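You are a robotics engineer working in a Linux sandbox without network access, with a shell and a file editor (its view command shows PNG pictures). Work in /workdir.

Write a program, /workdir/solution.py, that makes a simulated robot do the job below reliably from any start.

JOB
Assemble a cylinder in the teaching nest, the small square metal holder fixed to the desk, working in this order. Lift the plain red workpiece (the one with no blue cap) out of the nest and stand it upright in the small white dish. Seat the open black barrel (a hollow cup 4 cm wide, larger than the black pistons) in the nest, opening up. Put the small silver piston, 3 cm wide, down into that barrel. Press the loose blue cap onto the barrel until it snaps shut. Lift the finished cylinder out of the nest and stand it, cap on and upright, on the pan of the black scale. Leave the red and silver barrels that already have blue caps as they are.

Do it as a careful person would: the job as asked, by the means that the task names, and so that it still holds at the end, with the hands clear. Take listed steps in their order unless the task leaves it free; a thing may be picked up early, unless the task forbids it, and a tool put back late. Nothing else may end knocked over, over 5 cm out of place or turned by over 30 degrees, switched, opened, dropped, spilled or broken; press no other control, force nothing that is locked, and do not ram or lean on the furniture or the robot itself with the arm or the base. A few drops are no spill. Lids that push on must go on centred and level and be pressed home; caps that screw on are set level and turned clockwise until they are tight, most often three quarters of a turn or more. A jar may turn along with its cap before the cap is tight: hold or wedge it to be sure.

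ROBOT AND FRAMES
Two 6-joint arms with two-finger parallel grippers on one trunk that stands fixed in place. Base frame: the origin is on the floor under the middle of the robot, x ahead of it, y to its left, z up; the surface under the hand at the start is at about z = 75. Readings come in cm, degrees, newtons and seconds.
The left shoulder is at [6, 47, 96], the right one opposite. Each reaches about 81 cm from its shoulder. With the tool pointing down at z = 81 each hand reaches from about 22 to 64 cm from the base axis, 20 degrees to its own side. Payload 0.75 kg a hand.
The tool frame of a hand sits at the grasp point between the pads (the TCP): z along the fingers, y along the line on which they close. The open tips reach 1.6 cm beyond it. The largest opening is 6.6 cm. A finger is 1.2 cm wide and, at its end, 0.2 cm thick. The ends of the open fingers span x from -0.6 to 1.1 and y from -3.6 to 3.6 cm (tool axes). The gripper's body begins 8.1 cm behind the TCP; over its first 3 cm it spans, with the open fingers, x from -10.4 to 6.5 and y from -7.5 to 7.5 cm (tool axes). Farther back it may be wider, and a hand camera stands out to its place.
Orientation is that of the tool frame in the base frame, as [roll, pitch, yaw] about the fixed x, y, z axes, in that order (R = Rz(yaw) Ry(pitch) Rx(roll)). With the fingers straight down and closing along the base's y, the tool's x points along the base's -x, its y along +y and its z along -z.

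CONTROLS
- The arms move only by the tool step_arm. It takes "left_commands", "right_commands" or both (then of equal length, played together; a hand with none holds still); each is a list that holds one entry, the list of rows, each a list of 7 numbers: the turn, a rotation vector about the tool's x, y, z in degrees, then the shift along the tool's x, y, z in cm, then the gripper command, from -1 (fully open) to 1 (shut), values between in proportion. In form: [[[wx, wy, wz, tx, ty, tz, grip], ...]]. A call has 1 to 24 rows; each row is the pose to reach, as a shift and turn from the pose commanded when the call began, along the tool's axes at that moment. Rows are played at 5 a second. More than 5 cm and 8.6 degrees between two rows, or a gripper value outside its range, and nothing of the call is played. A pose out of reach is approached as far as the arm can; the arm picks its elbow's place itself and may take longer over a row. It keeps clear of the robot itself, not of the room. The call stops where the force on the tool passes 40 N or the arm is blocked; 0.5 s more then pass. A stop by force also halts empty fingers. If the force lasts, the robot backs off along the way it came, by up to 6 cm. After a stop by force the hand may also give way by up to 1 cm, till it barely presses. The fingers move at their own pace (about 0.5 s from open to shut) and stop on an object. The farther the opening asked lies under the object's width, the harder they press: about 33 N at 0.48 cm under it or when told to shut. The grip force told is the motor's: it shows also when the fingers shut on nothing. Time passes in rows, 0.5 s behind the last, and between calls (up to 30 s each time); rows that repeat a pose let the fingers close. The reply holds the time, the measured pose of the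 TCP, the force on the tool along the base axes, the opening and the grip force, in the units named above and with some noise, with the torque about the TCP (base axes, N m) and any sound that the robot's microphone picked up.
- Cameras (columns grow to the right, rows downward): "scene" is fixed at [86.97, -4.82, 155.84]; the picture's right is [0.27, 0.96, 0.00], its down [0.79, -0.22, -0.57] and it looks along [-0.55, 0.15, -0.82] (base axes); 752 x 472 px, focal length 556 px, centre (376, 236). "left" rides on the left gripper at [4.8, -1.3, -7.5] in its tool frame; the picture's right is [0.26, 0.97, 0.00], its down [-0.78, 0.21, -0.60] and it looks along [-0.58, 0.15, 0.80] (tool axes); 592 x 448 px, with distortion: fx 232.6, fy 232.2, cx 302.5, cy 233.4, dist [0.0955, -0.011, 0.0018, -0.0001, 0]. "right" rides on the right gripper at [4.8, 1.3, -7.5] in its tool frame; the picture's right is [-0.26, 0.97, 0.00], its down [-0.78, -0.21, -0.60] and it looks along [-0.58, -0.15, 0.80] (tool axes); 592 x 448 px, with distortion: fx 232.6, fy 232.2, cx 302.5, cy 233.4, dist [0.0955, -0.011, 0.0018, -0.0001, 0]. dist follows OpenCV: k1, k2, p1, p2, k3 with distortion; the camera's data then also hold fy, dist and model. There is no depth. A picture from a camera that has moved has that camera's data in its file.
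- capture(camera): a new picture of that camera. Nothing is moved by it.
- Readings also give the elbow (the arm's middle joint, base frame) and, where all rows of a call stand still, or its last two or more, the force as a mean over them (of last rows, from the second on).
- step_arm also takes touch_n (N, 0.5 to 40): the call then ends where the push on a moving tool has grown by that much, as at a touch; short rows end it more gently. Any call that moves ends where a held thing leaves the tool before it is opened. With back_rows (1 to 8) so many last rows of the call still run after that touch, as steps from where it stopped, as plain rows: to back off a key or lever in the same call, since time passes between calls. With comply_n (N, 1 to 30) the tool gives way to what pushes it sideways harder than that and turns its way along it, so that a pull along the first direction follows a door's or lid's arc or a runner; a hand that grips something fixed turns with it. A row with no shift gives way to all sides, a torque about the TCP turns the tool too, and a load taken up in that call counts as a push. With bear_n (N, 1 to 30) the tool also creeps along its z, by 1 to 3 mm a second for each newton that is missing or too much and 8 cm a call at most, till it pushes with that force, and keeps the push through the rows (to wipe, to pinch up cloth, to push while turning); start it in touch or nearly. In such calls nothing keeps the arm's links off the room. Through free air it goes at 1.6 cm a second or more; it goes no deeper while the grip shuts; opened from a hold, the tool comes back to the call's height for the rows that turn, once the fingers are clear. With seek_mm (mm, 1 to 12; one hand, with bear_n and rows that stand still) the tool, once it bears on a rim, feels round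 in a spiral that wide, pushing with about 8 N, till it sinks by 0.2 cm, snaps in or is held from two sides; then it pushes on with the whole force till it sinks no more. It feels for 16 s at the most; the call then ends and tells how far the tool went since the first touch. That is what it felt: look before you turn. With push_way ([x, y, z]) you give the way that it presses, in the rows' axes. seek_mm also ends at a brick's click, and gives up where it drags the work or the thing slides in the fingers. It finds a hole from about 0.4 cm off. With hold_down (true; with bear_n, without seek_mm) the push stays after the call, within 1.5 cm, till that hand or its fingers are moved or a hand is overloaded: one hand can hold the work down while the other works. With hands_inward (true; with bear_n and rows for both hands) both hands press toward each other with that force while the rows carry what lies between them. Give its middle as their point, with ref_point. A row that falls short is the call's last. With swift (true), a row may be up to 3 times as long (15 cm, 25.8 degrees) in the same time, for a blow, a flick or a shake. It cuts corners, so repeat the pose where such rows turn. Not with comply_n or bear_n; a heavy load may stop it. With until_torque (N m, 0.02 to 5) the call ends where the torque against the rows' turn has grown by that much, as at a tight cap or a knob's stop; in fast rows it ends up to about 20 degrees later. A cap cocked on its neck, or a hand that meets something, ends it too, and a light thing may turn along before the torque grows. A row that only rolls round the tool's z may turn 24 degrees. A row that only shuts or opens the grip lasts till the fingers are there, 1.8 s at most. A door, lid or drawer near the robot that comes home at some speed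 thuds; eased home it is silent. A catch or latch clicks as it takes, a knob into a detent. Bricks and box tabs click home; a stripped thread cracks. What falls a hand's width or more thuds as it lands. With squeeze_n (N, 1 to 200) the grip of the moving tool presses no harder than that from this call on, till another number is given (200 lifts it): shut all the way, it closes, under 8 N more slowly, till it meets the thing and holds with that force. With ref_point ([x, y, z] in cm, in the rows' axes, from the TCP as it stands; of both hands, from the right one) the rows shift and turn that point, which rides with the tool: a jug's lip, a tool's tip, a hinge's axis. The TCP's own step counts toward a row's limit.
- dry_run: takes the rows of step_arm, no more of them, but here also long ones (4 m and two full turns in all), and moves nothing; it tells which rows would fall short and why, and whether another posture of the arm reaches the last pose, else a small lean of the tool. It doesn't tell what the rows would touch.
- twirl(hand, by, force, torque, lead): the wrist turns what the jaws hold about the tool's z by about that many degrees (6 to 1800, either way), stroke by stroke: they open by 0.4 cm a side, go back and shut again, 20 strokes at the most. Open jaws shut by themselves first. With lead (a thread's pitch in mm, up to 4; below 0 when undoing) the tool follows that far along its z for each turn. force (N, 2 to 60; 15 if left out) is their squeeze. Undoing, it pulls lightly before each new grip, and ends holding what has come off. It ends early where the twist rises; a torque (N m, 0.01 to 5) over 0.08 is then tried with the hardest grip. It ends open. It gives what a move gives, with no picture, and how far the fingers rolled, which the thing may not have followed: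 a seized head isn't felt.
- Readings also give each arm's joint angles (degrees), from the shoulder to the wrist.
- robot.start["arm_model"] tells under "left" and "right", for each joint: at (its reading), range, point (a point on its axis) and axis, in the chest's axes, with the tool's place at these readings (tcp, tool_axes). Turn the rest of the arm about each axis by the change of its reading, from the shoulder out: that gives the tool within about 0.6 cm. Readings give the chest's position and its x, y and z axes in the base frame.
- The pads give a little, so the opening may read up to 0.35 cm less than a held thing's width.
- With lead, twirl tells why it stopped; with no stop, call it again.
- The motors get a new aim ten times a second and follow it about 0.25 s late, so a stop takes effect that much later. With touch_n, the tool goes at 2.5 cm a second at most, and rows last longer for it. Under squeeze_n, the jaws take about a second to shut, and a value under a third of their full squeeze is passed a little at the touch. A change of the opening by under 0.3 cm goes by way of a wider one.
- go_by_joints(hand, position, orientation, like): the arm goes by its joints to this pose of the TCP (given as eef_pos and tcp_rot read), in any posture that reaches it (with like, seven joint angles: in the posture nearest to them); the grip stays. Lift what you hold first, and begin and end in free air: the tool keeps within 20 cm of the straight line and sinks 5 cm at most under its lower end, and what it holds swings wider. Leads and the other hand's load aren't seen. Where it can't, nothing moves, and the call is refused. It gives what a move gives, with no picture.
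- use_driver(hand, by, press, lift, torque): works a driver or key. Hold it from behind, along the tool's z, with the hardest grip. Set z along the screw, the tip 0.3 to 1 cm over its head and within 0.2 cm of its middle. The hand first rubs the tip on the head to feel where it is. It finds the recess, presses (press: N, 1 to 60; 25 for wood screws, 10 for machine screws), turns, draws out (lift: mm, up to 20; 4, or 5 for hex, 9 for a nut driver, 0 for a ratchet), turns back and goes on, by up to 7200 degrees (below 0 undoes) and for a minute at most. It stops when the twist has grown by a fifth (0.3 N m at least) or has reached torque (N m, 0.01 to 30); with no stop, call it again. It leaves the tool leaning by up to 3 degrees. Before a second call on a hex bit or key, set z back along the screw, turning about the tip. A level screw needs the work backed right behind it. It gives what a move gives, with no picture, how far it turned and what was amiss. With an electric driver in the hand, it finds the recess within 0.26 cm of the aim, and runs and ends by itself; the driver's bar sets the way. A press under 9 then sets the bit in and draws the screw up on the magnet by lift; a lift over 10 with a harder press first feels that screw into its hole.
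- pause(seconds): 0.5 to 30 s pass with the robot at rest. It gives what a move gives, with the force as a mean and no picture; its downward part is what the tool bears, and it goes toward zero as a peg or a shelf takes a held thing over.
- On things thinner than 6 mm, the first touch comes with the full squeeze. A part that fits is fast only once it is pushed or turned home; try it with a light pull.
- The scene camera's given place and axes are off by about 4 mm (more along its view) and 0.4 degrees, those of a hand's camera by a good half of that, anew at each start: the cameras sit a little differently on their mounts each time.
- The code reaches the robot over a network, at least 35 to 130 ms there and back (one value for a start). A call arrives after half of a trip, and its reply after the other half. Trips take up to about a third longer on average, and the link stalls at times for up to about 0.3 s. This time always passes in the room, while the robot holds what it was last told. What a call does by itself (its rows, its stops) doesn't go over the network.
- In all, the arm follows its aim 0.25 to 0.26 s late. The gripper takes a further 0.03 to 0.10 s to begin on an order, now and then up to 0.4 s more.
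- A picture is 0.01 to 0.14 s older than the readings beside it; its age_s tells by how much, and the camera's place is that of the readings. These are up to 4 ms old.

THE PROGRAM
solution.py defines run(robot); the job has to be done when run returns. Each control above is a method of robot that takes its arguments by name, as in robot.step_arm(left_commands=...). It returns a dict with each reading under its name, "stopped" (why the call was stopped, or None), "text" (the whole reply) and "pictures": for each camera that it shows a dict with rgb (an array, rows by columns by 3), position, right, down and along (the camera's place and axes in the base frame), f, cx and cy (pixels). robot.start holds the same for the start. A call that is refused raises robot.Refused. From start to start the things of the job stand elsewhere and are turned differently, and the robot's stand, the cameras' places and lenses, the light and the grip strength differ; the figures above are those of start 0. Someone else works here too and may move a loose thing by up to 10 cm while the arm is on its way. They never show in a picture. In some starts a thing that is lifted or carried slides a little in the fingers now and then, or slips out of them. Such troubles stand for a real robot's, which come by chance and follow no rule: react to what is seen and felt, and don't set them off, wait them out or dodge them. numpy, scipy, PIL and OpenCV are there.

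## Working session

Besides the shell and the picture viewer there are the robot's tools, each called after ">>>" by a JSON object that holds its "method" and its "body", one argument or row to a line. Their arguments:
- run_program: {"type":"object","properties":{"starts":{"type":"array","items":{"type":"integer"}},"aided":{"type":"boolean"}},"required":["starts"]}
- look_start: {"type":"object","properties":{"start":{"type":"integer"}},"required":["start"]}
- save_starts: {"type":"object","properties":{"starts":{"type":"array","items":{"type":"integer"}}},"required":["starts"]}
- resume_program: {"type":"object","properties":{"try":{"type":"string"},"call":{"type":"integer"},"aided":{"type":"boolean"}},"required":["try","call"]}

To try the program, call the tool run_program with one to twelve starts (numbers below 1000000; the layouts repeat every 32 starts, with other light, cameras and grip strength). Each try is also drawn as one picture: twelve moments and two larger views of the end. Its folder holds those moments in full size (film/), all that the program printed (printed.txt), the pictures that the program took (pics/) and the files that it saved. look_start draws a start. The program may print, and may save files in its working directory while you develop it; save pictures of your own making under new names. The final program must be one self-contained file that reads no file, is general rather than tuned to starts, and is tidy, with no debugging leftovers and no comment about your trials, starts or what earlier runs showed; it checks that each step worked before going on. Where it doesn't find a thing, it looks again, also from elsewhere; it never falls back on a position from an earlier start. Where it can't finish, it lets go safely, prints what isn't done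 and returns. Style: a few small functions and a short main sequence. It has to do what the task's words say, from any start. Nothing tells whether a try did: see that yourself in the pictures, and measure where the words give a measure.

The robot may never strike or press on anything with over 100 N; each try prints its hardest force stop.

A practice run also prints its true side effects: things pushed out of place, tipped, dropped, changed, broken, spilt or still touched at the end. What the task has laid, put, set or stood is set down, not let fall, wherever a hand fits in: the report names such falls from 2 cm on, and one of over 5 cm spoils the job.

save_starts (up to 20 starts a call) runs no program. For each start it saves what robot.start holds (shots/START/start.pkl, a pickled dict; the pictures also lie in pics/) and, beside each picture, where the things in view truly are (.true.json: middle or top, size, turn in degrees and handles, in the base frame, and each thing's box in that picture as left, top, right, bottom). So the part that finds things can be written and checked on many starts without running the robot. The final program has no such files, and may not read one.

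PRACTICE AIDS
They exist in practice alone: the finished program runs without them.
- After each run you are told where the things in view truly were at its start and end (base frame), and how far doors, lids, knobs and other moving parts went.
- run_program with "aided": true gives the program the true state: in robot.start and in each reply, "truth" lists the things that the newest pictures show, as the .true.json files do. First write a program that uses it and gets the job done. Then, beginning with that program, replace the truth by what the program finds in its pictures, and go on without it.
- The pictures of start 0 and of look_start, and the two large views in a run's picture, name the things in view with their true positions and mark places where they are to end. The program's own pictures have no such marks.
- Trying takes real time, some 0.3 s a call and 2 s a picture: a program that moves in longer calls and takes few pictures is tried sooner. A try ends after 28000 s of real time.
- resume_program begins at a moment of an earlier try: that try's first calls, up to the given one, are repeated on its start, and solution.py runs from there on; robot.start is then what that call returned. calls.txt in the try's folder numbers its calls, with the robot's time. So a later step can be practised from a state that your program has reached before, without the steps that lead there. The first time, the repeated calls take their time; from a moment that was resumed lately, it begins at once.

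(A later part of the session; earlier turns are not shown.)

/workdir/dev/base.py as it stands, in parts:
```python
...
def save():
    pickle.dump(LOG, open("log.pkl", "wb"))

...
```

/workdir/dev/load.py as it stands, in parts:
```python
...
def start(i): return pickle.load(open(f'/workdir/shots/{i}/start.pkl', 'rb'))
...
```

>>> {"method": "run_program", "body": {
  "starts": [20,21,22,23,24,25,26,27,28,29,30,31],
  "aided": false
}}

```text
start 20: the program ran to its end; ended at 363 s after 211 calls; force stops 0; side effects: none; picture: runs/036_start20/film.png
truly, at the start (base frame, cm): red workpiece middle [48.5, 3.5, 80.0], turned -90.0 degrees; white weighing dish top [35.5, 24.4, 75.2], turned 124.0 degrees; black cylinder barrel middle [59.0, -11.1, 76.2], turned 15.0 degrees; teaching nest on the desk top [48.5, 3.5, 78.8], turned -90.0 degrees; silver piston middle [59.7, 1.5, 76.4], turned -90.0 degrees; black cylinder barrel top [59.0, -11.1, 75.3], turned 15.0 degrees; parts scale pan top [58.8, 23.0, 76.8], turned -90.0 degrees; parts scale tare button middle [48.4, 17.5, 76.9], slid to -0.0 (shut 0.0, open 0.2); white weighing dish middle [35.5, 24.4, 75.6], turned 124.0 degrees; marker pen middle [54.0, 10.0, 75.9], turned -2.0 degrees; parts scale middle [57.0, 23.0, 75.9], turned -90.0 degrees; blue barrel cap middle [50.0, -6.0, 77.8], turned -90.0 degrees; silver cylinder barrel middle [50.0, -6.0, 76.2], turned -90.0 degrees; yellow piston tray middle [62.0, -1.0, 75.8], turned -90.0 degrees; blue barrel cap middle [50.0, -14.0, 77.8], turned -90.0 degrees; black piston middle [64.3, 1.5, 76.4], turned -90.0 degrees
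truly, at the end (base frame, cm): red workpiece middle [35.9, 24.3, 76.6], turned -156.0 degrees; white weighing dish top [35.6, 24.3, 75.2], turned 124.0 degrees; black cylinder barrel middle [57.8, 23.8, 78.0], turned 38.0 degrees; teaching nest on the desk top [48.5, 3.5, 78.8], turned -90.0 degrees; black cylinder barrel top [57.8, 23.8, 77.1], turned 38.0 degrees; parts scale pan top [58.8, 23.0, 76.8], turned -90.0 degrees; white weighing dish middle [35.6, 24.3, 75.6], turned 124.0 degrees; parts scale tare button middle [48.4, 17.5, 76.9], slid to -0.0 (shut 0.0, open 0.2); grey workpiece pallet middle [54.5, -30.0, 75.6], turned -90.0 degrees; blue barrel cap middle [57.8, 23.9, 79.5], turned -87.0 degrees; cross screwdriver middle [48.5, -54.0, 76.5], turned -87.0 degrees; blue barrel cap middle [50.0, -14.0, 77.8], turned -90.0 degrees; parts scale middle [57.0, 23.0, 75.9], turned -90.0 degrees; red cylinder barrel middle [50.0, -14.0, 76.2], turned -90.0 degrees; marker pen middle [54.0, 10.0, 75.9], turned -2.0 degrees; blue barrel cap middle [50.0, -6.0, 77.8], turned -90.0 degrees
truly, parts that move: parts scale tare button slides from 0 (shut) to 2 (open) mm: -0 at the start, -0 to -0 on the way, -0 at the end; feed key slides from 0 (shut) to 2 (open) mm: -0 at the start, -0 to -0 on the way, -0 at the end; swing key slides from 0 (shut) to 2 (open) mm: -0 at the start, -0 to -0 on the way, -0 at the end
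Setback: the cap had to be pressed on again
The cylinder is assembled and stands on the scale.

start 21: the program ran to its end; ended at 575 s after 301 calls; force stops 0; side effects: none; picture: runs/036_start21/film.png
truly, at the start (base frame, cm): red workpiece middle [48.5, -6.5, 80.0], turned -90.0 degrees; white weighing dish top [38.0, 15.1, 75.2], turned 139.0 degrees; black cylinder barrel middle [57.3, -24.8, 76.2], turned 59.0 degrees; teaching nest on the desk top [48.5, -6.5, 78.8], turned -90.0 degrees; silver piston middle [59.7, -8.5, 76.4], turned -90.0 degrees; black cylinder barrel top [57.3, -24.8, 75.3], turned 59.0 degrees; parts scale pan top [58.8, 13.0, 76.8], turned -90.0 degrees; white weighing dish middle [38.0, 15.1, 75.6], turned 139.0 degrees; parts scale tare button middle [48.4, 7.5, 76.9], slid to -0.0 (shut 0.0, open 0.2); marker pen middle [54.0, 0.0, 75.9], turned -2.0 degrees; parts scale middle [57.0, 13.0, 75.9], turned -90.0 degrees; blue barrel cap middle [50.0, -24.0, 77.8], turned -90.0 degrees; blue barrel cap middle [50.0, -16.0, 77.8], turned -90.0 degrees; red cylinder barrel middle [50.0, -24.0, 76.2], turned -90.0 degrees; silver cylinder barrel middle [50.0, -16.0, 76.2], turned -90.0 degrees; grey workpiece pallet middle [54.5, -40.0, 75.6], turned -90.0 degrees
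truly, at the end (base frame, cm): red workpiece middle [37.2, 14.9, 76.6], turned -69.0 degrees; white weighing dish top [38.1, 15.0, 75.2], turned 139.0 degrees; black cylinder barrel middle [56.9, 13.1, 78.0], turned 120.0 degrees; teaching nest on the desk top [48.5, -6.5, 78.8], turned -90.0 degrees; black cylinder barrel top [56.9, 13.1, 77.1], turned 120.0 degrees; parts scale pan top [58.8, 13.0, 76.8], turned -90.0 degrees; blue barrel cap middle [50.0, -24.0, 77.8], turned -90.0 degrees; red cylinder barrel middle [50.0, -24.0, 76.2], turned -90.0 degrees; white weighing dish middle [38.1, 15.0, 75.6], turned 139.0 degrees; grey workpiece pallet middle [54.5, -40.0, 75.6], turned -90.0 degrees; blue barrel cap middle [50.0, -16.0, 77.8], turned -90.0 degrees; silver cylinder barrel middle [50.0, -16.0, 76.2], turned -90.0 degrees; blue barrel cap middle [56.9, 13.1, 79.6], turned -29.0 degrees; parts scale tare button middle [48.4, 7.5, 76.9], slid to -0.0 (shut 0.0, open 0.2); parts scale middle [57.0, 13.0, 75.9], turned -90.0 degrees; cross screwdriver middle [48.5, -64.0, 76.5], turned -87.0 degrees
truly, parts that move: parts scale tare button slides from 0 (shut) to 2 (open) mm: -0 at the start, -0 to -0 on the way, -0 at the end; feed key slides from 0 (shut) to 2 (open) mm: -0 at the start, -0 to -0 on the way, -0 at the end
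Setback: the white dish is not at [36.8 14.9 74.5]
Setback: the red workpiece is not at [37.5 14.7 75.4]
Setback: the white dish is not to be seen
Setback: the red workpiece is not at [37.5 14.7 75.4]
Setback: the left arm was stopped: stopped in row 8 (left hand): the held thing left the tool; the commanded pose is now the measured one
The cylinder is assembled and stands on the scale.

start 22: the program ran to its end; ended at 411 s after 232 calls; force stops 0; side effects: none; picture: runs/036_start22/film.png
truly, at the start (base frame, cm): red workpiece middle [48.5, 3.5, 80.0], turned -90.0 degrees; white weighing dish top [39.8, 24.2, 75.2], turned 59.0 degrees; black cylinder barrel middle [58.6, -11.2, 76.2], turned -168.0 degrees; teaching nest on the desk top [48.5, 3.5, 78.8], turned -90.0 degrees; silver piston middle [59.7, 1.5, 76.4], turned -90.0 degrees; black cylinder barrel top [58.6, -11.2, 75.3], turned -168.0 degrees; parts scale pan top [58.8, 23.0, 76.8], turned -90.0 degrees; white weighing dish middle [39.8, 24.2, 75.6], turned 59.0 degrees; parts scale tare button middle [48.4, 17.5, 76.9], slid to -0.0 (shut 0.0, open 0.2); blue barrel cap middle [50.0, -14.0, 77.8], turned -90.0 degrees; blue barrel cap middle [50.0, -6.0, 77.8], turned -90.0 degrees; red cylinder barrel middle [50.0, -14.0, 76.2], turned -90.0 degrees; silver cylinder barrel middle [50.0, -6.0, 76.2], turned -90.0 degrees; marker pen middle [54.0, 10.0, 75.9], turned -2.0 degrees; parts scale middle [57.0, 23.0, 75.9], turned -90.0 degrees; grey workpiece pallet middle [54.5, -30.0, 75.6], turned -90.0 degrees
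truly, at the end (base frame, cm): red workpiece middle [40.0, 24.4, 76.6], turned -49.0 degrees; white weighing dish top [39.9, 24.2, 75.2], turned 59.0 degrees; black cylinder barrel middle [58.0, 22.5, 78.0], turned -164.0 degrees; teaching nest on the desk top [48.5, 3.5, 78.8], turned -90.0 degrees; black cylinder barrel top [58.0, 22.5, 77.1], turned -164.0 degrees; parts scale pan top [58.8, 23.0, 76.8], turned -90.0 degrees; white weighing dish middle [39.9, 24.2, 75.6], turned 59.0 degrees; parts scale tare button middle [48.4, 17.5, 76.9], slid to -0.0 (shut 0.0, open 0.2); grey workpiece pallet middle [54.5, -30.0, 75.6], turned -90.0 degrees; blue barrel cap middle [58.0, 22.5, 79.6], turned -82.0 degrees; cross screwdriver middle [48.5, -54.0, 76.5], turned -87.0 degrees; blue barrel cap middle [50.0, -14.0, 77.8], turned -90.0 degrees; parts scale middle [57.0, 23.0, 75.9], turned -90.0 degrees; red cylinder barrel middle [50.0, -14.0, 76.2], turned -90.0 degrees; marker pen middle [54.0, 10.0, 75.9], turned -2.0 degrees; blue barrel cap middle [50.0, -6.0, 77.8], turned -90.0 degrees
truly, parts that move: parts scale tare button slides from 0 (shut) to 2 (open) mm: -0 at the start, -0 to -0 on the way, -0 at the end; feed key slides from 0 (shut) to 2 (open) mm: -0 at the start, -0 to -0 on the way, -0 at the end
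Setback: the silver piston lies askew in the fingers
The cylinder is assembled and stands on the scale.

start 23: the program ran to its end; ended at 301 s after 179 calls; force stops 0; side effects: none; picture: runs/036_start23/film.png
truly, at the start (base frame, cm): red workpiece middle [43.5, -1.5, 80.0], turned -90.0 degrees; white weighing dish top [31.6, 16.8, 75.2], turned 60.0 degrees; black cylinder barrel middle [65.7, -22.9, 76.2], turned 6.0 degrees; teaching nest on the desk top [43.5, -1.5, 78.8], turned -90.0 degrees; silver piston middle [54.7, -3.5, 76.4], turned -90.0 degrees; black cylinder barrel top [65.7, -22.9, 75.3], turned 6.0 degrees; parts scale pan top [53.8, 18.0, 76.8], turned -90.0 degrees; parts scale tare button middle [43.4, 12.5, 76.9], slid to -0.0 (shut 0.0, open 0.2); white weighing dish middle [31.6, 16.8, 75.6], turned 60.0 degrees; blue barrel cap middle [45.0, -19.0, 77.8], turned -90.0 degrees; marker pen middle [49.0, 5.0, 75.9], turned -2.0 degrees; blue barrel cap middle [45.0, -11.0, 77.8], turned -90.0 degrees; red cylinder barrel middle [45.0, -19.0, 76.2], turned -90.0 degrees; silver cylinder barrel middle [45.0, -11.0, 76.2], turned -90.0 degrees; parts scale middle [52.0, 18.0, 75.9], turned -90.0 degrees; grey workpiece pallet middle [49.5, -35.0, 75.6], turned -90.0 degrees
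truly, at the end (base frame, cm): red workpiece middle [32.1, 16.3, 76.6], turned -149.0 degrees; white weighing dish top [31.7, 16.7, 75.2], turned 60.0 degrees; black cylinder barrel middle [52.3, 18.0, 78.0], turned 12.0 degrees; teaching nest on the desk top [43.5, -1.5, 78.8], turned -90.0 degrees; black cylinder barrel top [52.3, 18.0, 77.1], turned 12.0 degrees; parts scale pan top [53.8, 18.0, 76.8], turned -90.0 degrees; grey workpiece pallet middle [49.5, -35.0, 75.6], turned -90.0 degrees; blue barrel cap middle [45.0, -19.0, 77.8], turned -90.0 degrees; red cylinder barrel middle [45.0, -19.0, 76.2], turned -90.0 degrees; white weighing dish middle [31.7, 16.7, 75.6], turned 60.0 degrees; blue barrel cap middle [52.3, 18.0, 79.6], turned -86.0 degrees; parts scale tare button middle [43.4, 12.5, 76.9], slid to -0.0 (shut 0.0, open 0.2); parts scale middle [52.0, 18.0, 75.9], turned -90.0 degrees; blue barrel cap middle [45.0, -11.0, 77.8], turned -90.0 degrees; silver cylinder barrel middle [45.0, -11.0, 76.2], turned -90.0 degrees; cross screwdriver middle [43.5, -59.0, 76.5], turned -87.0 degrees
truly, parts that move: parts scale tare button slides from 0 (shut) to 2 (open) mm: -0 at the start, -0 to -0 on the way, -0 at the end; feed key slides from 0 (shut) to 2 (open) mm: -0 at the start, -0 to -0 on the way, -0 at the end; swing key slides from 0 (shut) to 2 (open) mm: -0 at the start, -0 to -0 on the way, -0 at the end; test key slides from 0 (shut) to 2 (open) mm: -0 at the start, -0 to -0 on the way, -0 at the end
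The cylinder is assembled and stands on the scale.

start 24: the program ran to its end; ended at 542 s after 283 calls; force stops 0; side effects: none; picture: runs/036_start24/film.png
truly, at the start (base frame, cm): red workpiece middle [48.5, 3.5, 80.0], turned -90.0 degrees; white weighing dish top [37.5, 10.4, 75.2], turned -126.0 degrees; black cylinder barrel middle [44.4, -11.7, 76.2], turned -101.0 degrees; teaching nest on the desk top [48.5, 3.5, 78.8], turned -90.0 degrees; silver piston middle [59.7, 1.5, 76.4], turned -90.0 degrees; black cylinder barrel top [44.4, -11.7, 75.3], turned -101.0 degrees; parts scale pan top [58.8, 23.0, 76.8], turned -90.0 degrees; blue barrel cap middle [50.0, -14.0, 77.8], turned -90.0 degrees; blue barrel cap middle [50.0, -6.0, 77.8], turned -90.0 degrees; red cylinder barrel middle [50.0, -14.0, 76.2], turned -90.0 degrees; silver cylinder barrel middle [50.0, -6.0, 76.2], turned -90.0 degrees; white weighing dish middle [37.5, 10.4, 75.6], turned -126.0 degrees; parts scale tare button middle [48.4, 17.5, 76.9], slid to -0.0 (shut 0.0, open 0.2); marker pen middle [54.0, 10.0, 75.9], turned -2.0 degrees; grey workpiece pallet middle [54.5, -30.0, 75.6], turned -90.0 degrees; parts scale middle [57.0, 23.0, 75.9], turned -90.0 degrees
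truly, at the end (base frame, cm): red workpiece middle [38.0, 9.9, 76.6], turned -141.0 degrees; white weighing dish top [37.6, 10.3, 75.2], turned -126.0 degrees; black cylinder barrel middle [56.6, 21.4, 78.0], turned -49.0 degrees; teaching nest on the desk top [48.5, 3.5, 78.8], turned -90.0 degrees; black cylinder barrel top [56.6, 21.4, 77.1], turned -49.0 degrees; parts scale pan top [58.8, 23.0, 76.8], turned -90.0 degrees; parts scale tare button middle [48.4, 17.5, 76.9], slid to -0.0 (shut 0.0, open 0.2); grey workpiece pallet middle [54.5, -30.0, 75.6], turned -90.0 degrees; blue barrel cap middle [56.6, 21.4, 79.6], turned -39.0 degrees; blue barrel cap middle [50.0, -14.0, 77.8], turned -90.0 degrees; cross screwdriver middle [48.5, -54.0, 76.5], turned -87.0 degrees; parts scale middle [57.0, 23.0, 75.9], turned -90.0 degrees; red cylinder barrel middle [50.0, -14.0, 76.2], turned -90.0 degrees; white weighing dish middle [37.6, 10.3, 75.6], turned -126.0 degrees; blue barrel cap middle [50.0, -6.0, 77.8], turned -90.0 degrees; marker pen middle [54.0, 10.0, 75.9], turned -2.0 degrees
truly, parts that move: parts scale tare button slides from 0 (shut) to 2 (open) mm: -0 at the start, -0 to -0 on the way, -0 at the end; swing key slides from 0 (shut) to 2 (open) mm: -0 at the start, -0 to -0 on the way, -0 at the end; test key slides from 0 (shut) to 2 (open) mm: -0 at the start, -0 to -0 on the way, -0 at the end; feed key slides from 0 (shut) to 2 (open) mm: -0 at the start, -0 to -0 on the way, -0 at the end
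Setback: the right arm does not reach [48.4  3.7 87. ]
Setback: the finished cylinder is not at [48.   3.4 78.6]
The cylinder is assembled and stands on the scale.

start 25: the program ran to its end; ended at 375 s after 209 calls; force stops 0; side effects: none; picture: runs/036_start25/film.png
truly, at the start (base frame, cm): red workpiece middle [48.5, -6.5, 80.0], turned -90.0 degrees; white weighing dish top [38.2, -1.8, 75.2], turned 9.0 degrees; black cylinder barrel middle [57.7, -22.8, 76.2], turned 3.0 degrees; teaching nest on the desk top [48.5, -6.5, 78.8], turned -90.0 degrees; silver piston middle [59.7, -8.5, 76.4], turned -90.0 degrees; black cylinder barrel top [57.7, -22.8, 75.3], turned 3.0 degrees; parts scale pan top [58.8, 13.0, 76.8], turned -90.0 degrees; blue barrel cap middle [50.0, -24.0, 77.8], turned -90.0 degrees; red cylinder barrel middle [50.0, -24.0, 76.2], turned -90.0 degrees; parts scale tare button middle [48.4, 7.5, 76.9], slid to -0.0 (shut 0.0, open 0.2); grey workpiece pallet middle [54.5, -40.0, 75.6], turned -90.0 degrees; white weighing dish middle [38.2, -1.8, 75.6], turned 9.0 degrees; blue barrel cap middle [50.0, -16.0, 77.8], turned -90.0 degrees; silver cylinder barrel middle [50.0, -16.0, 76.2], turned -90.0 degrees; feed key middle [68.9, -38.0, 78.4], slid to -0.0 (shut 0.0, open 0.2); blue barrel cap middle [65.0, -24.0, 75.5], turned -90.0 degrees
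truly, at the end (base frame, cm): red workpiece middle [38.6, -1.4, 76.6], turned -61.0 degrees; white weighing dish top [38.4, -1.6, 75.2], turned 9.0 degrees; black cylinder barrel middle [57.6, 12.8, 78.0], turned 30.0 degrees; teaching nest on the desk top [48.5, -6.5, 78.8], turned -90.0 degrees; black cylinder barrel top [57.6, 12.8, 77.1], turned 30.0 degrees; parts scale pan top [58.8, 13.0, 76.8], turned -90.0 degrees; blue barrel cap middle [50.0, -24.0, 77.8], turned -90.0 degrees; red cylinder barrel middle [50.0, -24.0, 76.2], turned -90.0 degrees; grey workpiece pallet middle [54.5, -40.0, 75.6], turned -90.0 degrees; blue barrel cap middle [50.0, -16.0, 77.8], turned -90.0 degrees; silver cylinder barrel middle [50.0, -16.0, 76.2], turned -90.0 degrees; blue barrel cap middle [57.6, 12.8, 79.6], turned -69.0 degrees; parts scale tare button middle [48.4, 7.5, 76.9], slid to -0.0 (shut 0.0, open 0.2); parts scale middle [57.0, 13.0, 75.9], turned -90.0 degrees; cross screwdriver middle [48.5, -64.0, 76.5], turned -87.0 degrees; feed key middle [68.9, -38.0, 78.4], slid to -0.0 (shut 0.0, open 0.2)
truly, parts that move: parts scale tare button slides from 0 (shut) to 2 (open) mm: -0 at the start, -0 to -0 on the way, -0 at the end; feed key slides from 0 (shut) to 2 (open) mm: -0 at the start, -0 to -0 on the way, -0 at the end; swing key slides from 0 (shut) to 2 (open) mm: -0 at the start, -0 to -0 on the way, -0 at the end; test key slides from 0 (shut) to 2 (open) mm: -0 at the start, -0 to -0 on the way, -0 at the end
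Setback: the left arm was stopped: stopped in row 11 (left hand): the held thing left the tool; the commanded pose is now the measured one
Setback: the finished cylinder is not at [57.2 13.  76.8]
The cylinder is assembled and stands on the scale.

start 26: the program ran to its end; ended at 425 s after 251 calls; force stops 0; side effects: none; picture: runs/036_start26/film.png
truly, at the start (base frame, cm): red workpiece middle [48.5, 3.5, 80.0], turned -90.0 degrees; white weighing dish top [33.6, 17.8, 75.2], turned -2.0 degrees; black cylinder barrel middle [56.6, -11.0, 76.2], turned 84.0 degrees; teaching nest on the desk top [48.5, 3.5, 78.8], turned -90.0 degrees; silver piston middle [59.7, 1.5, 76.4], turned -90.0 degrees; black cylinder barrel top [56.6, -11.0, 75.3], turned 84.0 degrees; parts scale pan top [58.8, 23.0, 76.8], turned -90.0 degrees; parts scale tare button middle [48.4, 17.5, 76.9], slid to -0.0 (shut 0.0, open 0.2); white weighing dish middle [33.6, 17.8, 75.6], turned -2.0 degrees; parts scale middle [57.0, 23.0, 75.9], turned -90.0 degrees; marker pen middle [54.0, 10.0, 75.9], turned -2.0 degrees; blue barrel cap middle [50.0, -6.0, 77.8], turned -90.0 degrees; silver cylinder barrel middle [50.0, -6.0, 76.2], turned -90.0 degrees; black piston middle [64.3, 1.5, 76.4], turned -90.0 degrees; yellow piston tray middle [62.0, -1.0, 75.8], turned -90.0 degrees; blue barrel cap middle [50.0, -14.0, 77.8], turned -90.0 degrees
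truly, at the end (base frame, cm): red workpiece middle [33.4, 17.7, 76.6], turned -150.0 degrees; white weighing dish top [33.6, 17.7, 75.2], turned -2.0 degrees; black cylinder barrel middle [57.5, 22.2, 78.0], turned 128.0 degrees; teaching nest on the desk top [48.5, 3.5, 78.8], turned -90.0 degrees; black cylinder barrel top [57.5, 22.2, 77.1], turned 128.0 degrees; parts scale pan top [58.8, 23.0, 76.8], turned -90.0 degrees; white weighing dish middle [33.6, 17.7, 75.6], turned -2.0 degrees; parts scale tare button middle [48.4, 17.5, 76.9], slid to -0.0 (shut 0.0, open 0.2); grey workpiece pallet middle [54.5, -30.0, 75.6], turned -90.0 degrees; blue barrel cap middle [57.5, 22.2, 79.7], turned -38.0 degrees; blue barrel cap middle [50.0, -14.0, 77.8], turned -90.0 degrees; cross screwdriver middle [48.5, -54.0, 76.5], turned -87.0 degrees; parts scale middle [57.0, 23.0, 75.9], turned -90.0 degrees; red cylinder barrel middle [50.0, -14.0, 76.2], turned -90.0 degrees; marker pen middle [54.0, 10.0, 75.9], turned -2.0 degrees; blue barrel cap middle [50.0, -6.0, 77.8], turned -90.0 degrees
truly, parts that move: parts scale tare button slides from 0 (shut) to 2 (open) mm: -0 at the start, -0 to -0 on the way, -0 at the end; feed key slides from 0 (shut) to 2 (open) mm: -0 at the start, -0 to -0 on the way, -0 at the end
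Setback: the loose blue cap lies askew in the fingers
Setback: the finished cylinder is not at [47.7  4.1 78.7]
The cylinder is assembled and stands on the scale.

start 27: the program ran to its end; ended at 317 s after 184 calls; force stops 0; side effects: none; picture: runs/036_start27/film.png
truly, at the start (base frame, cm): red workpiece middle [43.5, 3.5, 80.0], turned -90.0 degrees; white weighing dish top [28.8, 24.3, 75.2], turned -158.0 degrees; black cylinder barrel middle [51.8, -16.8, 76.2], turned 15.0 degrees; teaching nest on the desk top [43.5, 3.5, 78.8], turned -90.0 degrees; silver piston middle [54.7, 1.5, 76.4], turned -90.0 degrees; black cylinder barrel top [51.8, -16.8, 75.3], turned 15.0 degrees; parts scale pan top [53.8, 23.0, 76.8], turned -90.0 degrees; parts scale tare button middle [43.4, 17.5, 76.9], slid to -0.0 (shut 0.0, open 0.2); white weighing dish middle [28.8, 24.3, 75.6], turned -158.0 degrees; marker pen middle [49.0, 10.0, 75.9], turned -2.0 degrees; blue barrel cap middle [45.0, -14.0, 77.8], turned -90.0 degrees; blue barrel cap middle [45.0, -6.0, 77.8], turned -90.0 degrees; red cylinder barrel middle [45.0, -14.0, 76.2], turned -90.0 degrees; silver cylinder barrel middle [45.0, -6.0, 76.2], turned -90.0 degrees; parts scale middle [52.0, 23.0, 75.9], turned -90.0 degrees; yellow piston tray middle [57.0, -1.0, 75.8], turned -90.0 degrees
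truly, at the end (base frame, cm): red workpiece middle [29.5, 23.9, 76.6], turned -160.0 degrees; white weighing dish top [28.9, 24.2, 75.2], turned -159.0 degrees; black cylinder barrel middle [52.9, 21.6, 78.0], turned 46.0 degrees; teaching nest on the desk top [43.5, 3.5, 78.8], turned -90.0 degrees; black cylinder barrel top [52.9, 21.6, 77.1], turned 46.0 degrees; parts scale pan top [53.8, 23.0, 76.8], turned -90.0 degrees; white weighing dish middle [28.9, 24.2, 75.6], turned -159.0 degrees; grey workpiece pallet middle [49.5, -30.0, 75.6], turned -90.0 degrees; parts scale tare button middle [43.4, 17.5, 76.9], slid to -0.0 (shut 0.0, open 0.2); blue barrel cap middle [52.9, 21.6, 79.6], turned -88.0 degrees; parts scale middle [52.0, 23.0, 75.9], turned -90.0 degrees; blue barrel cap middle [45.0, -14.0, 77.8], turned -90.0 degrees; cross screwdriver middle [43.5, -54.0, 76.5], turned -87.0 degrees; red cylinder barrel middle [45.0, -14.0, 76.2], turned -90.0 degrees; swing key middle [63.9, -32.5, 78.4], slid to -0.0 (shut 0.0, open 0.2); test key middle [63.9, -37.0, 78.4], slid to -0.0 (shut 0.0, open 0.2)
truly, parts that move: parts scale tare button slides from 0 (shut) to 2 (open) mm: -0 at the start, -0 to -0 on the way, -0 at the end; swing key slides from 0 (shut) to 2 (open) mm: -0 at the start, -0 to -0 on the way, -0 at the end; test key slides from 0 (shut) to 2 (open) mm: -0 at the start, -0 to -0 on the way, -0 at the end; feed key slides from 0 (shut) to 2 (open) mm: -0 at the start, -0 to -0 on the way, -0 at the end
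The cylinder is assembled and stands on the scale.

start 28: the program ran to its end; ended at 336 s after 194 calls; force stops 0; side effects: none; picture: runs/036_start28/film.png
truly, at the start (base frame, cm): red workpiece middle [48.5, -1.5, 80.0], turned -90.0 degrees; white weighing dish top [31.6, 17.7, 75.2], turned -163.0 degrees; black cylinder barrel middle [43.8, -21.0, 76.2], turned 135.0 degrees; teaching nest on the desk top [48.5, -1.5, 78.8], turned -90.0 degrees; silver piston middle [59.7, -3.5, 76.4], turned -90.0 degrees; black cylinder barrel top [43.8, -21.0, 75.3], turned 135.0 degrees; parts scale pan top [58.8, 18.0, 76.8], turned -90.0 degrees; blue barrel cap middle [50.0, -19.0, 77.8], turned -90.0 degrees; red cylinder barrel middle [50.0, -19.0, 76.2], turned -90.0 degrees; white weighing dish middle [31.6, 17.7, 75.6], turned -163.0 degrees; parts scale tare button middle [48.4, 12.5, 76.9], slid to -0.0 (shut 0.0, open 0.2); grey workpiece pallet middle [54.5, -35.0, 75.6], turned -90.0 degrees; blue barrel cap middle [50.0, -11.0, 77.8], turned -90.0 degrees; silver cylinder barrel middle [50.0, -11.0, 76.2], turned -90.0 degrees; marker pen middle [54.0, 5.0, 75.9], turned -2.0 degrees; feed key middle [68.9, -33.0, 78.4], slid to -0.0 (shut 0.0, open 0.2)
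truly, at the end (base frame, cm): red workpiece middle [31.8, 17.9, 76.6], turned -152.0 degrees; white weighing dish top [31.7, 17.7, 75.2], turned -164.0 degrees; black cylinder barrel middle [58.1, 18.9, 78.0], turned -158.0 degrees; teaching nest on the desk top [48.5, -1.5, 78.8], turned -90.0 degrees; black cylinder barrel top [58.1, 18.9, 77.1], turned -158.0 degrees; parts scale pan top [58.8, 18.0, 76.8], turned -90.0 degrees; white weighing dish middle [31.7, 17.7, 75.6], turned -164.0 degrees; blue barrel cap middle [50.0, -19.0, 77.8], turned -90.0 degrees; grey workpiece pallet middle [54.5, -35.0, 75.6], turned -90.0 degrees; red cylinder barrel middle [50.0, -19.0, 76.2], turned -90.0 degrees; parts scale tare button middle [48.4, 12.5, 76.9], slid to -0.0 (shut 0.0, open 0.2); blue barrel cap middle [58.1, 18.9, 79.6], turned -69.0 degrees; blue barrel cap middle [50.0, -11.0, 77.8], turned -90.0 degrees; parts scale middle [57.0, 18.0, 75.9], turned -90.0 degrees; silver cylinder barrel middle [50.0, -11.0, 76.2], turned -90.0 degrees; cross screwdriver middle [48.5, -59.0, 76.5], turned -87.0 degrees
truly, parts that move: parts scale tare button slides from 0 (shut) to 2 (open) mm: -0 at the start, -0 to -0 on the way, -0 at the end; feed key slides from 0 (shut) to 2 (open) mm: -0 at the start, -0 to -0 on the way, -0 at the end; swing key slides from 0 (shut) to 2 (open) mm: -0 at the start, -0 to -0 on the way, -0 at the end
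The cylinder is assembled and stands on the scale.

start 29: the program ran to its end; ended at 177 s after 105 calls; force stops 5, the hardest at 40 N; side effects: piston1 is still touched; picture: runs/036_start29/film.png
truly, at the start (base frame, cm): red workpiece middle [53.5, -6.5, 80.0], turned -90.0 degrees; white weighing dish top [40.9, 2.8, 75.2], turned -147.0 degrees; black cylinder barrel middle [63.5, -22.7, 76.2], turned 106.0 degrees; teaching nest on the desk top [53.5, -6.5, 78.8], turned -90.0 degrees; silver piston middle [64.7, -8.5, 76.4], turned -90.0 degrees; black cylinder barrel top [63.5, -22.7, 75.3], turned 106.0 degrees; parts scale pan top [63.8, 13.0, 76.8], turned -90.0 degrees; white weighing dish middle [40.9, 2.8, 75.6], turned -147.0 degrees; parts scale tare button middle [53.4, 7.5, 76.9], slid to -0.0 (shut 0.0, open 0.2); marker pen middle [59.0, 0.0, 75.9], turned -2.0 degrees; blue barrel cap middle [55.0, -16.0, 77.8], turned -90.0 degrees; parts scale middle [62.0, 13.0, 75.9], turned -90.0 degrees; blue barrel cap middle [55.0, -24.0, 77.8], turned -90.0 degrees; silver cylinder barrel middle [55.0, -16.0, 76.2], turned -90.0 degrees; red cylinder barrel middle [55.0, -24.0, 76.2], turned -90.0 degrees; yellow piston tray middle [67.0, -11.0, 75.8], turned -90.0 degrees
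truly, at the end (base frame, cm): red workpiece middle [41.1, 3.0, 76.6], turned -60.0 degrees; white weighing dish top [41.0, 2.9, 75.2], turned -147.0 degrees; black cylinder barrel middle [53.4, -6.3, 80.0], turned 125.0 degrees; silver piston middle [60.8, -5.8, 87.2], turned -87.0 degrees; parts scale pan top [63.8, 13.0, 76.8], turned -90.0 degrees; marker pen middle [59.0, 0.0, 75.9], turned -2.0 degrees; yellow piston tray middle [66.9, -11.1, 75.8], turned -90.0 degrees; black piston middle [69.2, -8.6, 76.4], turned -90.0 degrees; blue barrel cap middle [55.0, -16.0, 77.8], turned -90.0 degrees; silver cylinder barrel middle [55.0, -16.0, 76.2], turned -90.0 degrees; black piston middle [69.2, -13.6, 76.4], turned -90.0 degrees; parts scale tare button middle [53.4, 7.5, 76.9], slid to -0.0 (shut 0.0, open 0.2); blue barrel cap middle [55.0, -24.0, 77.8], turned -90.0 degrees; parts scale middle [62.0, 13.0, 75.9], turned -90.0 degrees; red cylinder barrel middle [55.0, -24.0, 76.2], turned -90.0 degrees; blue barrel cap middle [70.0, -24.0, 75.5], turned -90.0 degrees
truly, parts that move: parts scale tare button slides from 0 (shut) to 2 (open) mm: -0 at the start, -0 to -0 on the way, -0 at the end
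Setback: the right arm was stopped: stopped in row 5 (right hand): the force on the tool passed its limit at 40 N (the readings are from after the stop); the commanded pose is now the measured one
Setback: the right arm was stopped: stopped in row 7 (right hand): the force on the tool passed its limit at 40 N (the readings are from after the stop); the commanded pose is now the measured one
Setback: the right arm was stopped: stopped in row 5 (right hand): the force on the tool passed its limit at 40 N (the readings are from after the stop); the commanded pose is now the measured one
Setback: the right arm was stopped: stopped in row 6 (right hand): the force on the tool passed its limit at 40 N (the readings are from after the stop); the commanded pose is now the measured one
Not done: put the piston into the barrel; press the cap onto the barrel; stand the cylinder on the scale
Setback: the right arm was stopped: stopped in row 5 (right hand): the force on the tool passed its limit at 40 N (the readings are from after the stop); the commanded pose is now the measured one

start 30: the program ran to its end; ended at 303 s after 182 calls; force stops 0; side effects: none; picture: runs/036_start30/film.png
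truly, at the start (base frame, cm): red workpiece middle [43.5, -1.5, 80.0], turned -90.0 degrees; white weighing dish top [32.2, 9.9, 75.2], turned 151.0 degrees; black cylinder barrel middle [51.0, -18.6, 76.2], turned 117.0 degrees; teaching nest on the desk top [43.5, -1.5, 78.8], turned -90.0 degrees; silver piston middle [54.7, -3.5, 76.4], turned -90.0 degrees; black cylinder barrel top [51.0, -18.6, 75.3], turned 117.0 degrees; parts scale pan top [53.8, 18.0, 76.8], turned -90.0 degrees; white weighing dish middle [32.2, 9.9, 75.6], turned 151.0 degrees; parts scale tare button middle [43.4, 12.5, 76.9], slid to -0.0 (shut 0.0, open 0.2); blue barrel cap middle [45.0, -11.0, 77.8], turned -90.0 degrees; blue barrel cap middle [45.0, -19.0, 77.8], turned -90.0 degrees; silver cylinder barrel middle [45.0, -11.0, 76.2], turned -90.0 degrees; red cylinder barrel middle [45.0, -19.0, 76.2], turned -90.0 degrees; marker pen middle [49.0, 5.0, 75.9], turned -2.0 degrees; parts scale middle [52.0, 18.0, 75.9], turned -90.0 degrees; yellow piston tray middle [57.0, -6.0, 75.8], turned -90.0 degrees
truly, at the end (base frame, cm): red workpiece middle [32.3, 10.4, 76.6], turned -45.0 degrees; white weighing dish top [32.3, 10.1, 75.2], turned 151.0 degrees; black cylinder barrel middle [52.1, 17.7, 78.0], turned 153.0 degrees; teaching nest on the desk top [43.5, -1.5, 78.8], turned -90.0 degrees; black cylinder barrel top [52.1, 17.7, 77.1], turned 153.0 degrees; parts scale pan top [53.8, 18.0, 76.8], turned -90.0 degrees; grey workpiece pallet middle [49.5, -35.0, 75.6], turned -90.0 degrees; blue barrel cap middle [45.0, -19.0, 77.8], turned -90.0 degrees; red cylinder barrel middle [45.0, -19.0, 76.2], turned -90.0 degrees; blue barrel cap middle [52.1, 17.7,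 79.6], turned -64.0 degrees; parts scale tare button middle [43.4, 12.5, 76.9], slid to -0.0 (shut 0.0, open 0.2); parts scale middle [52.0, 18.0, 75.9], turned -90.0 degrees; blue barrel cap middle [45.0, -11.0, 77.8], turned -90.0 degrees; white weighing dish middle [32.3, 10.1, 75.6], turned 151.0 degrees; silver cylinder barrel middle [45.0, -11.0, 76.2], turned -90.0 degrees; cross screwdriver middle [43.5, -59.0, 76.5], turned -87.0 degrees
truly, parts that move: parts scale tare button slides from 0 (shut) to 2 (open) mm: -0 at the start, -0 to -0 on the way, -0 at the end; feed key slides from 0 (shut) to 2 (open) mm: -0 at the start, -0 to -0 on the way, -0 at the end
The cylinder is assembled and stands on the scale.

start 31: the program ran to its end; ended at 316 s after 184 calls; force stops 0; side effects: none; picture: runs/036_start31/film.png
truly, at the start (base frame, cm): red workpiece middle [48.5, 3.5, 80.0], turned -90.0 degrees; white weighing dish top [34.0, 0.3, 75.2], turned 79.0 degrees; black cylinder barrel middle [56.6, -16.7, 76.2], turned 2.0 degrees; teaching nest on the desk top [48.5, 3.5, 78.8], turned -90.0 degrees; silver piston middle [59.7, 1.5, 76.4], turned -90.0 degrees; black cylinder barrel top [56.6, -16.7, 75.3], turned 2.0 degrees; parts scale pan top [58.8, 23.0, 76.8], turned -90.0 degrees; blue barrel cap middle [50.0, -14.0, 77.8], turned -90.0 degrees; red cylinder barrel middle [50.0, -14.0, 76.2], turned -90.0 degrees; blue barrel cap middle [50.0, -6.0, 77.8], turned -90.0 degrees; white weighing dish middle [34.0, 0.3, 75.6], turned 79.0 degrees; silver cylinder barrel middle [50.0, -6.0, 76.2], turned -90.0 degrees; parts scale tare button middle [48.4, 17.5, 76.9], slid to -0.0 (shut 0.0, open 0.2);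 grey workpiece pallet middle [54.5, -30.0, 75.6], turned -90.0 degrees; marker pen middle [54.0, 10.0, 75.9], turned -2.0 degrees; blue barrel cap middle [65.0, -14.0, 75.5], turned -90.0 degrees
truly, at the end (base frame, cm): red workpiece middle [33.9, 0.2, 76.6], turned -120.0 degrees; white weighing dish top [34.0, 0.2, 75.2], turned 79.0 degrees; black cylinder barrel middle [57.6, 23.2, 78.0], turned 37.0 degrees; teaching nest on the desk top [48.5, 3.5, 78.8], turned -90.0 degrees; black cylinder barrel top [57.6, 23.2, 77.1], turned 37.0 degrees; parts scale pan top [58.8, 23.0, 76.8], turned -90.0 degrees; parts scale tare button middle [48.4, 17.5, 76.9], slid to -0.0 (shut 0.0, open 0.2); grey workpiece pallet middle [54.5, -30.0, 75.6], turned -90.0 degrees; blue barrel cap middle [57.6, 23.2, 79.5], turned -96.0 degrees; cross screwdriver middle [48.5, -54.0, 76.5], turned -87.0 degrees; blue barrel cap middle [50.0, -14.0, 77.8], turned -90.0 degrees; parts scale middle [57.0, 23.0, 75.9], turned -90.0 degrees; red cylinder barrel middle [50.0, -14.0, 76.2], turned -90.0 degrees; blue barrel cap middle [50.0, -6.0, 77.8], turned -90.0 degrees; marker pen middle [54.0, 10.0, 75.9], turned -2.0 degrees; silver cylinder barrel middle [50.0, -6.0, 76.2], turned -90.0 degrees
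truly, parts that move: parts scale tare button slides from 0 (shut) to 2 (open) mm: -0 at the start, -0 to -0 on the way, -0 at the end; feed key slides from 0 (shut) to 2 (open) mm: -0 at the start, -0 to -0 on the way, -0 at the end; swing key slides from 0 (shut) to 2 (open) mm: -0 at the start, -0 to -0 on the way, -0 at the end
The cylinder is assembled and stands on the scale.
```

View /workdir/runs/036_start29/film.png

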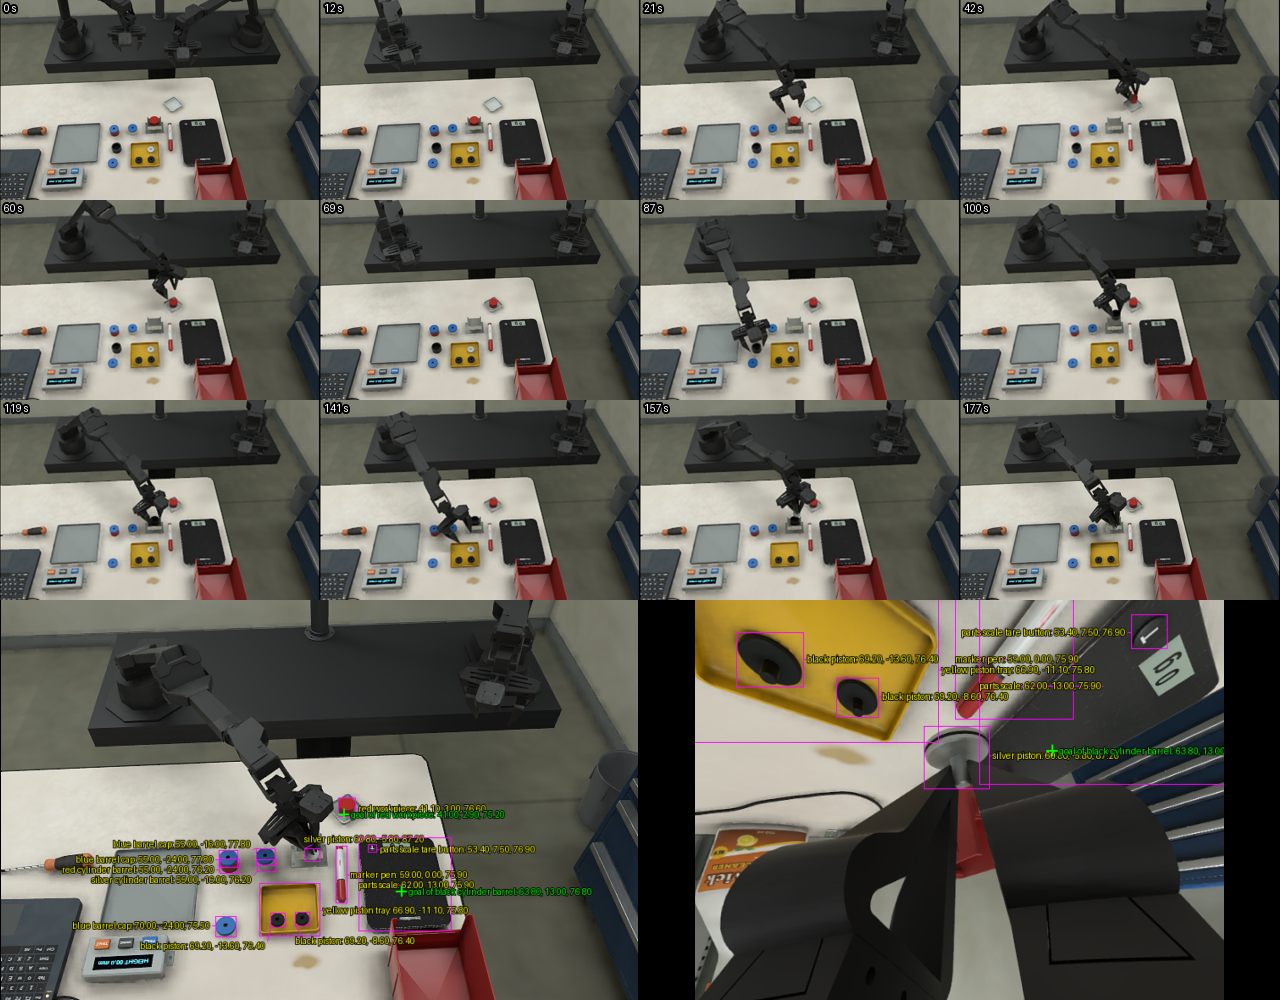

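```bash
cd /workdir && ls runs/036_start29 runs/036_start29/pics | head -80; tail -32 runs/036_start29/calls.txt | cut -c1-330
```

```text
runs/036_start29:
calls.txt
film
film.png
pics
printed.txt
solution.py

runs/036_start29/pics:
000_left.json
000_left.png
000_right.json
000_right.png
000_scene.json
000_scene.png
006_scene.json
006_scene.png
007_scene.json
007_scene.png
008_scene.json
008_scene.png
012_right.json
012_right.png
014_right.json
014_right.png
017_right.json
017_right.png
019_right.json
019_right.png
024_right.json
024_right.png
026_right.json
026_right.png
029_right.json
029_right.png
031_right.json
031_right.png
044_right.json
044_right.png
045_right.json
045_right.png
049_scene.json
049_scene.png
053_right.json
053_right.png
055_right.json
055_right.png
058_right.json
058_right.png
063_right.json
063_right.png
070_right.json
070_right.png
073_right.json
073_right.png
075_right.json
075_right.png
078_right.json
078_right.png
091_right.json
091_right.png
095_scene.json
095_scene.png
099_right.json
099_right.png
101_right.json
101_right.png
103_right.json
103_right.png
106_right.json
106_right.png
110_right.json
110_right.png
113_right.json
113_right.png
74 124.4 s capture
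75 131.6 s step_arm
76 132.6 s step_arm
77 132.8 s capture
78 139.0 s step_arm
79 140.6 s step_arm
80 140.6 s capture
81 144.5 s step_arm
82 144.5 s capture
83 146.4 s step_arm
84 146.5 s capture
85 148.3 s step_arm
86 148.4 s capture
87 149.2 s step_arm
88 151.0 s step_arm
89 153.2 s step_arm
90 153.3 s capture
91 157.1 s step_arm
92 157.2 s capture
93 159.7 s step_arm
94 160.5 s go_by_joints
95 162.3 s step_arm
96 164.1 s step_arm
97 164.9 s go_by_joints
98 166.7 s step_arm
99 168.1 s step_arm
100 168.9 s go_by_joints
101 170.7 s step_arm
102 172.5 s step_arm
103 173.3 s go_by_joints
104 175.0 s step_arm
105 176.6 s step_arm
```

```bash
cd /workdir && cp solution.py dev/old/final036.py && cat dev/z_end.py && cat dev/build.sh && cat dev/a*.py 2>/dev/null | head -80; cat runs/036_start29/pics/113_right.json | head -50
```

```text
run = dev(run)
#!/bin/bash
cd /workdir; cat dev/c[0-9]_*.py dev/hook.py "$@" > solution.py; python3 -m py_compile solution.py
{"position": [48.87, -8.06, 94.76], "right": [-0.4584, 0.888, 0.0385], "down": [0.5477, 0.2482, 0.799], "along": [0.6998, 0.3873, -0.6001], "f": 232.6, "cx": 302.5, "cy": 233.4, "fy": 232.2, "dist": [0.0955, -0.011, 0.0018, -0.0001, 0], "model": "radial", "age_s": 0.121}
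```

```bash
cd /workdir && python3 - <<'EOF'
from PIL import Image
ims=[Image.open(f'runs/036_start29/film/'+f) for f in sorted(__import__('os').listdir('runs/036_start29/film'))]
print(sorted(__import__('os').listdir('runs/036_start29/film')))
a=Image.open('runs/036_start29/pics/110_right.png'); b=Image.open('runs/036_start29/pics/113_right.png')
W=Image.new('RGB',(1504,472+448))
W.paste(ims[10],(0,0)); W.paste(ims[11],(752,0)); W.paste(a,(0,472)); W.paste(b,(752,472)); W.save('tmp/v.png')
EOF
```

```text
['00_0s.png', '01_12s.png', '02_21s.png', '03_42s.png', '04_60s.png', '05_69s.png', '06_87s.png', '07_100s.png', '08_119s.png', '09_141s.png', '10_157s.png', '11_177s.png']
```

View /workdir/tmp/v.png

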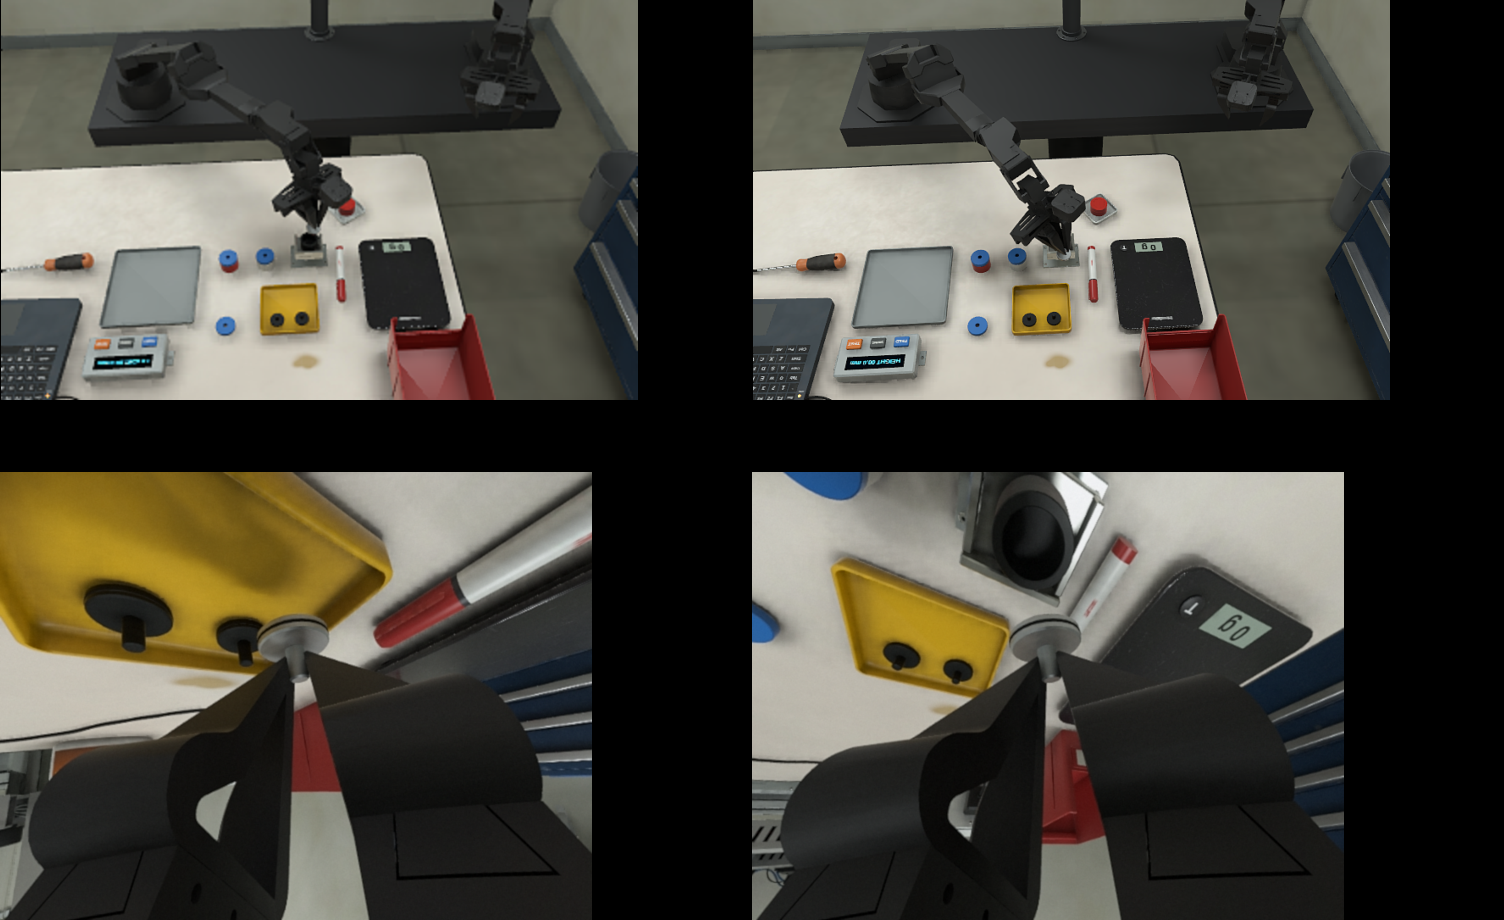

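```bash
cd /workdir && cat > solution.py <<'EOF'
def run(robot):
    print(robot.start["text"])
EOF
cat dev/hook.py | head -80
```

```text
# ---------------- dev hooks
import pickle as _pk, time as _t
LOG = []
class Spy:
    def __init__(s, robot):
        s._r = robot; s.start = robot.start; s.Refused = robot.Refused; s.truth = robot.start.get("truth")
        if "RESUME" in globals():
            import glob
            old = _pk.load(open(glob.glob(f"/workdir/runs/{RESUME[0]}*/log.pkl")[0], "rb"))
            s.old = old; s.start = dict(old[0]["r"]); s.now = robot.pause(seconds=0.5)
        LOG.append(dict(call="start", kw={}, r=dict(s.start)))
    def __getattr__(s, name):
        f = getattr(s._r, name)
        def g(**kw):
            if JOBS: LOG[-1]["state"] = snapshot(JOBS[-1])
            r = f(**kw)
            if "truth" in r: s.truth = r["truth"]
            LOG.append(dict(call=name, kw=kw, r=dict(r)))
            return r
        return g
    def true(s, name, key="centre"):
        return [t for t in s.truth if t["name"] == name and key in t]
JOBS = []
_init = Job.__init__
def _job(self, robot): _init(self, robot); JOBS.append(self)
Job.__init__ = _job
_PARTS = dict(WORKPIECE=WORKPIECE, BARREL=BARREL, PISTON=PISTON, CAP=CAP, CYLINDER=CYLINDER)
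def snapshot(job):
    pk = lambda p: p and (p.p, p.R)
    return dict(nest=job.nest, hands=[dict(eye=pk(h.eye), skew=pk(h.skew), held=pk(h.held), source=pk(h.source), opening=h.opening, calibrated=h.calibrated,
                part=next((k for k, v in _PARTS.items() if v is h.part), None)) for h in job.hands])
def restored(robot, index):
    job = Job(robot); st = robot.old[index]["state"]; job.nest = st["nest"]
    for h, d in zip(job.hands, st["hands"]):
        h.eye, h.skew, h.held = [d[k] and Pose(*d[k]) for k in ("eye", "skew", "held")]
        h.source, h.opening, h.calibrated, h.part = d["source"] and Pose(*d["source"]), d["opening"], d["calibrated"], _PARTS.get(d["part"])
        h.read(robot.now)
    return job
def note(*a):
    NOTES.write(f"[{len(LOG) - 1}] " + " ".join(str(np.round(x, 2)) if isinstance(x, (np.ndarray, float, np.floating)) else str(x) for x in a) + "\n"); NOTES.flush()
def dev(main):
    def run(robot):
        global NOTES
        NOTES = open("notes.txt", "w")
        np.set_printoptions(suppress=True, linewidth=200)
        try: main(Spy(robot))
        finally: _pk.dump(LOG, open("log.pkl", "wb"))
    return run
```

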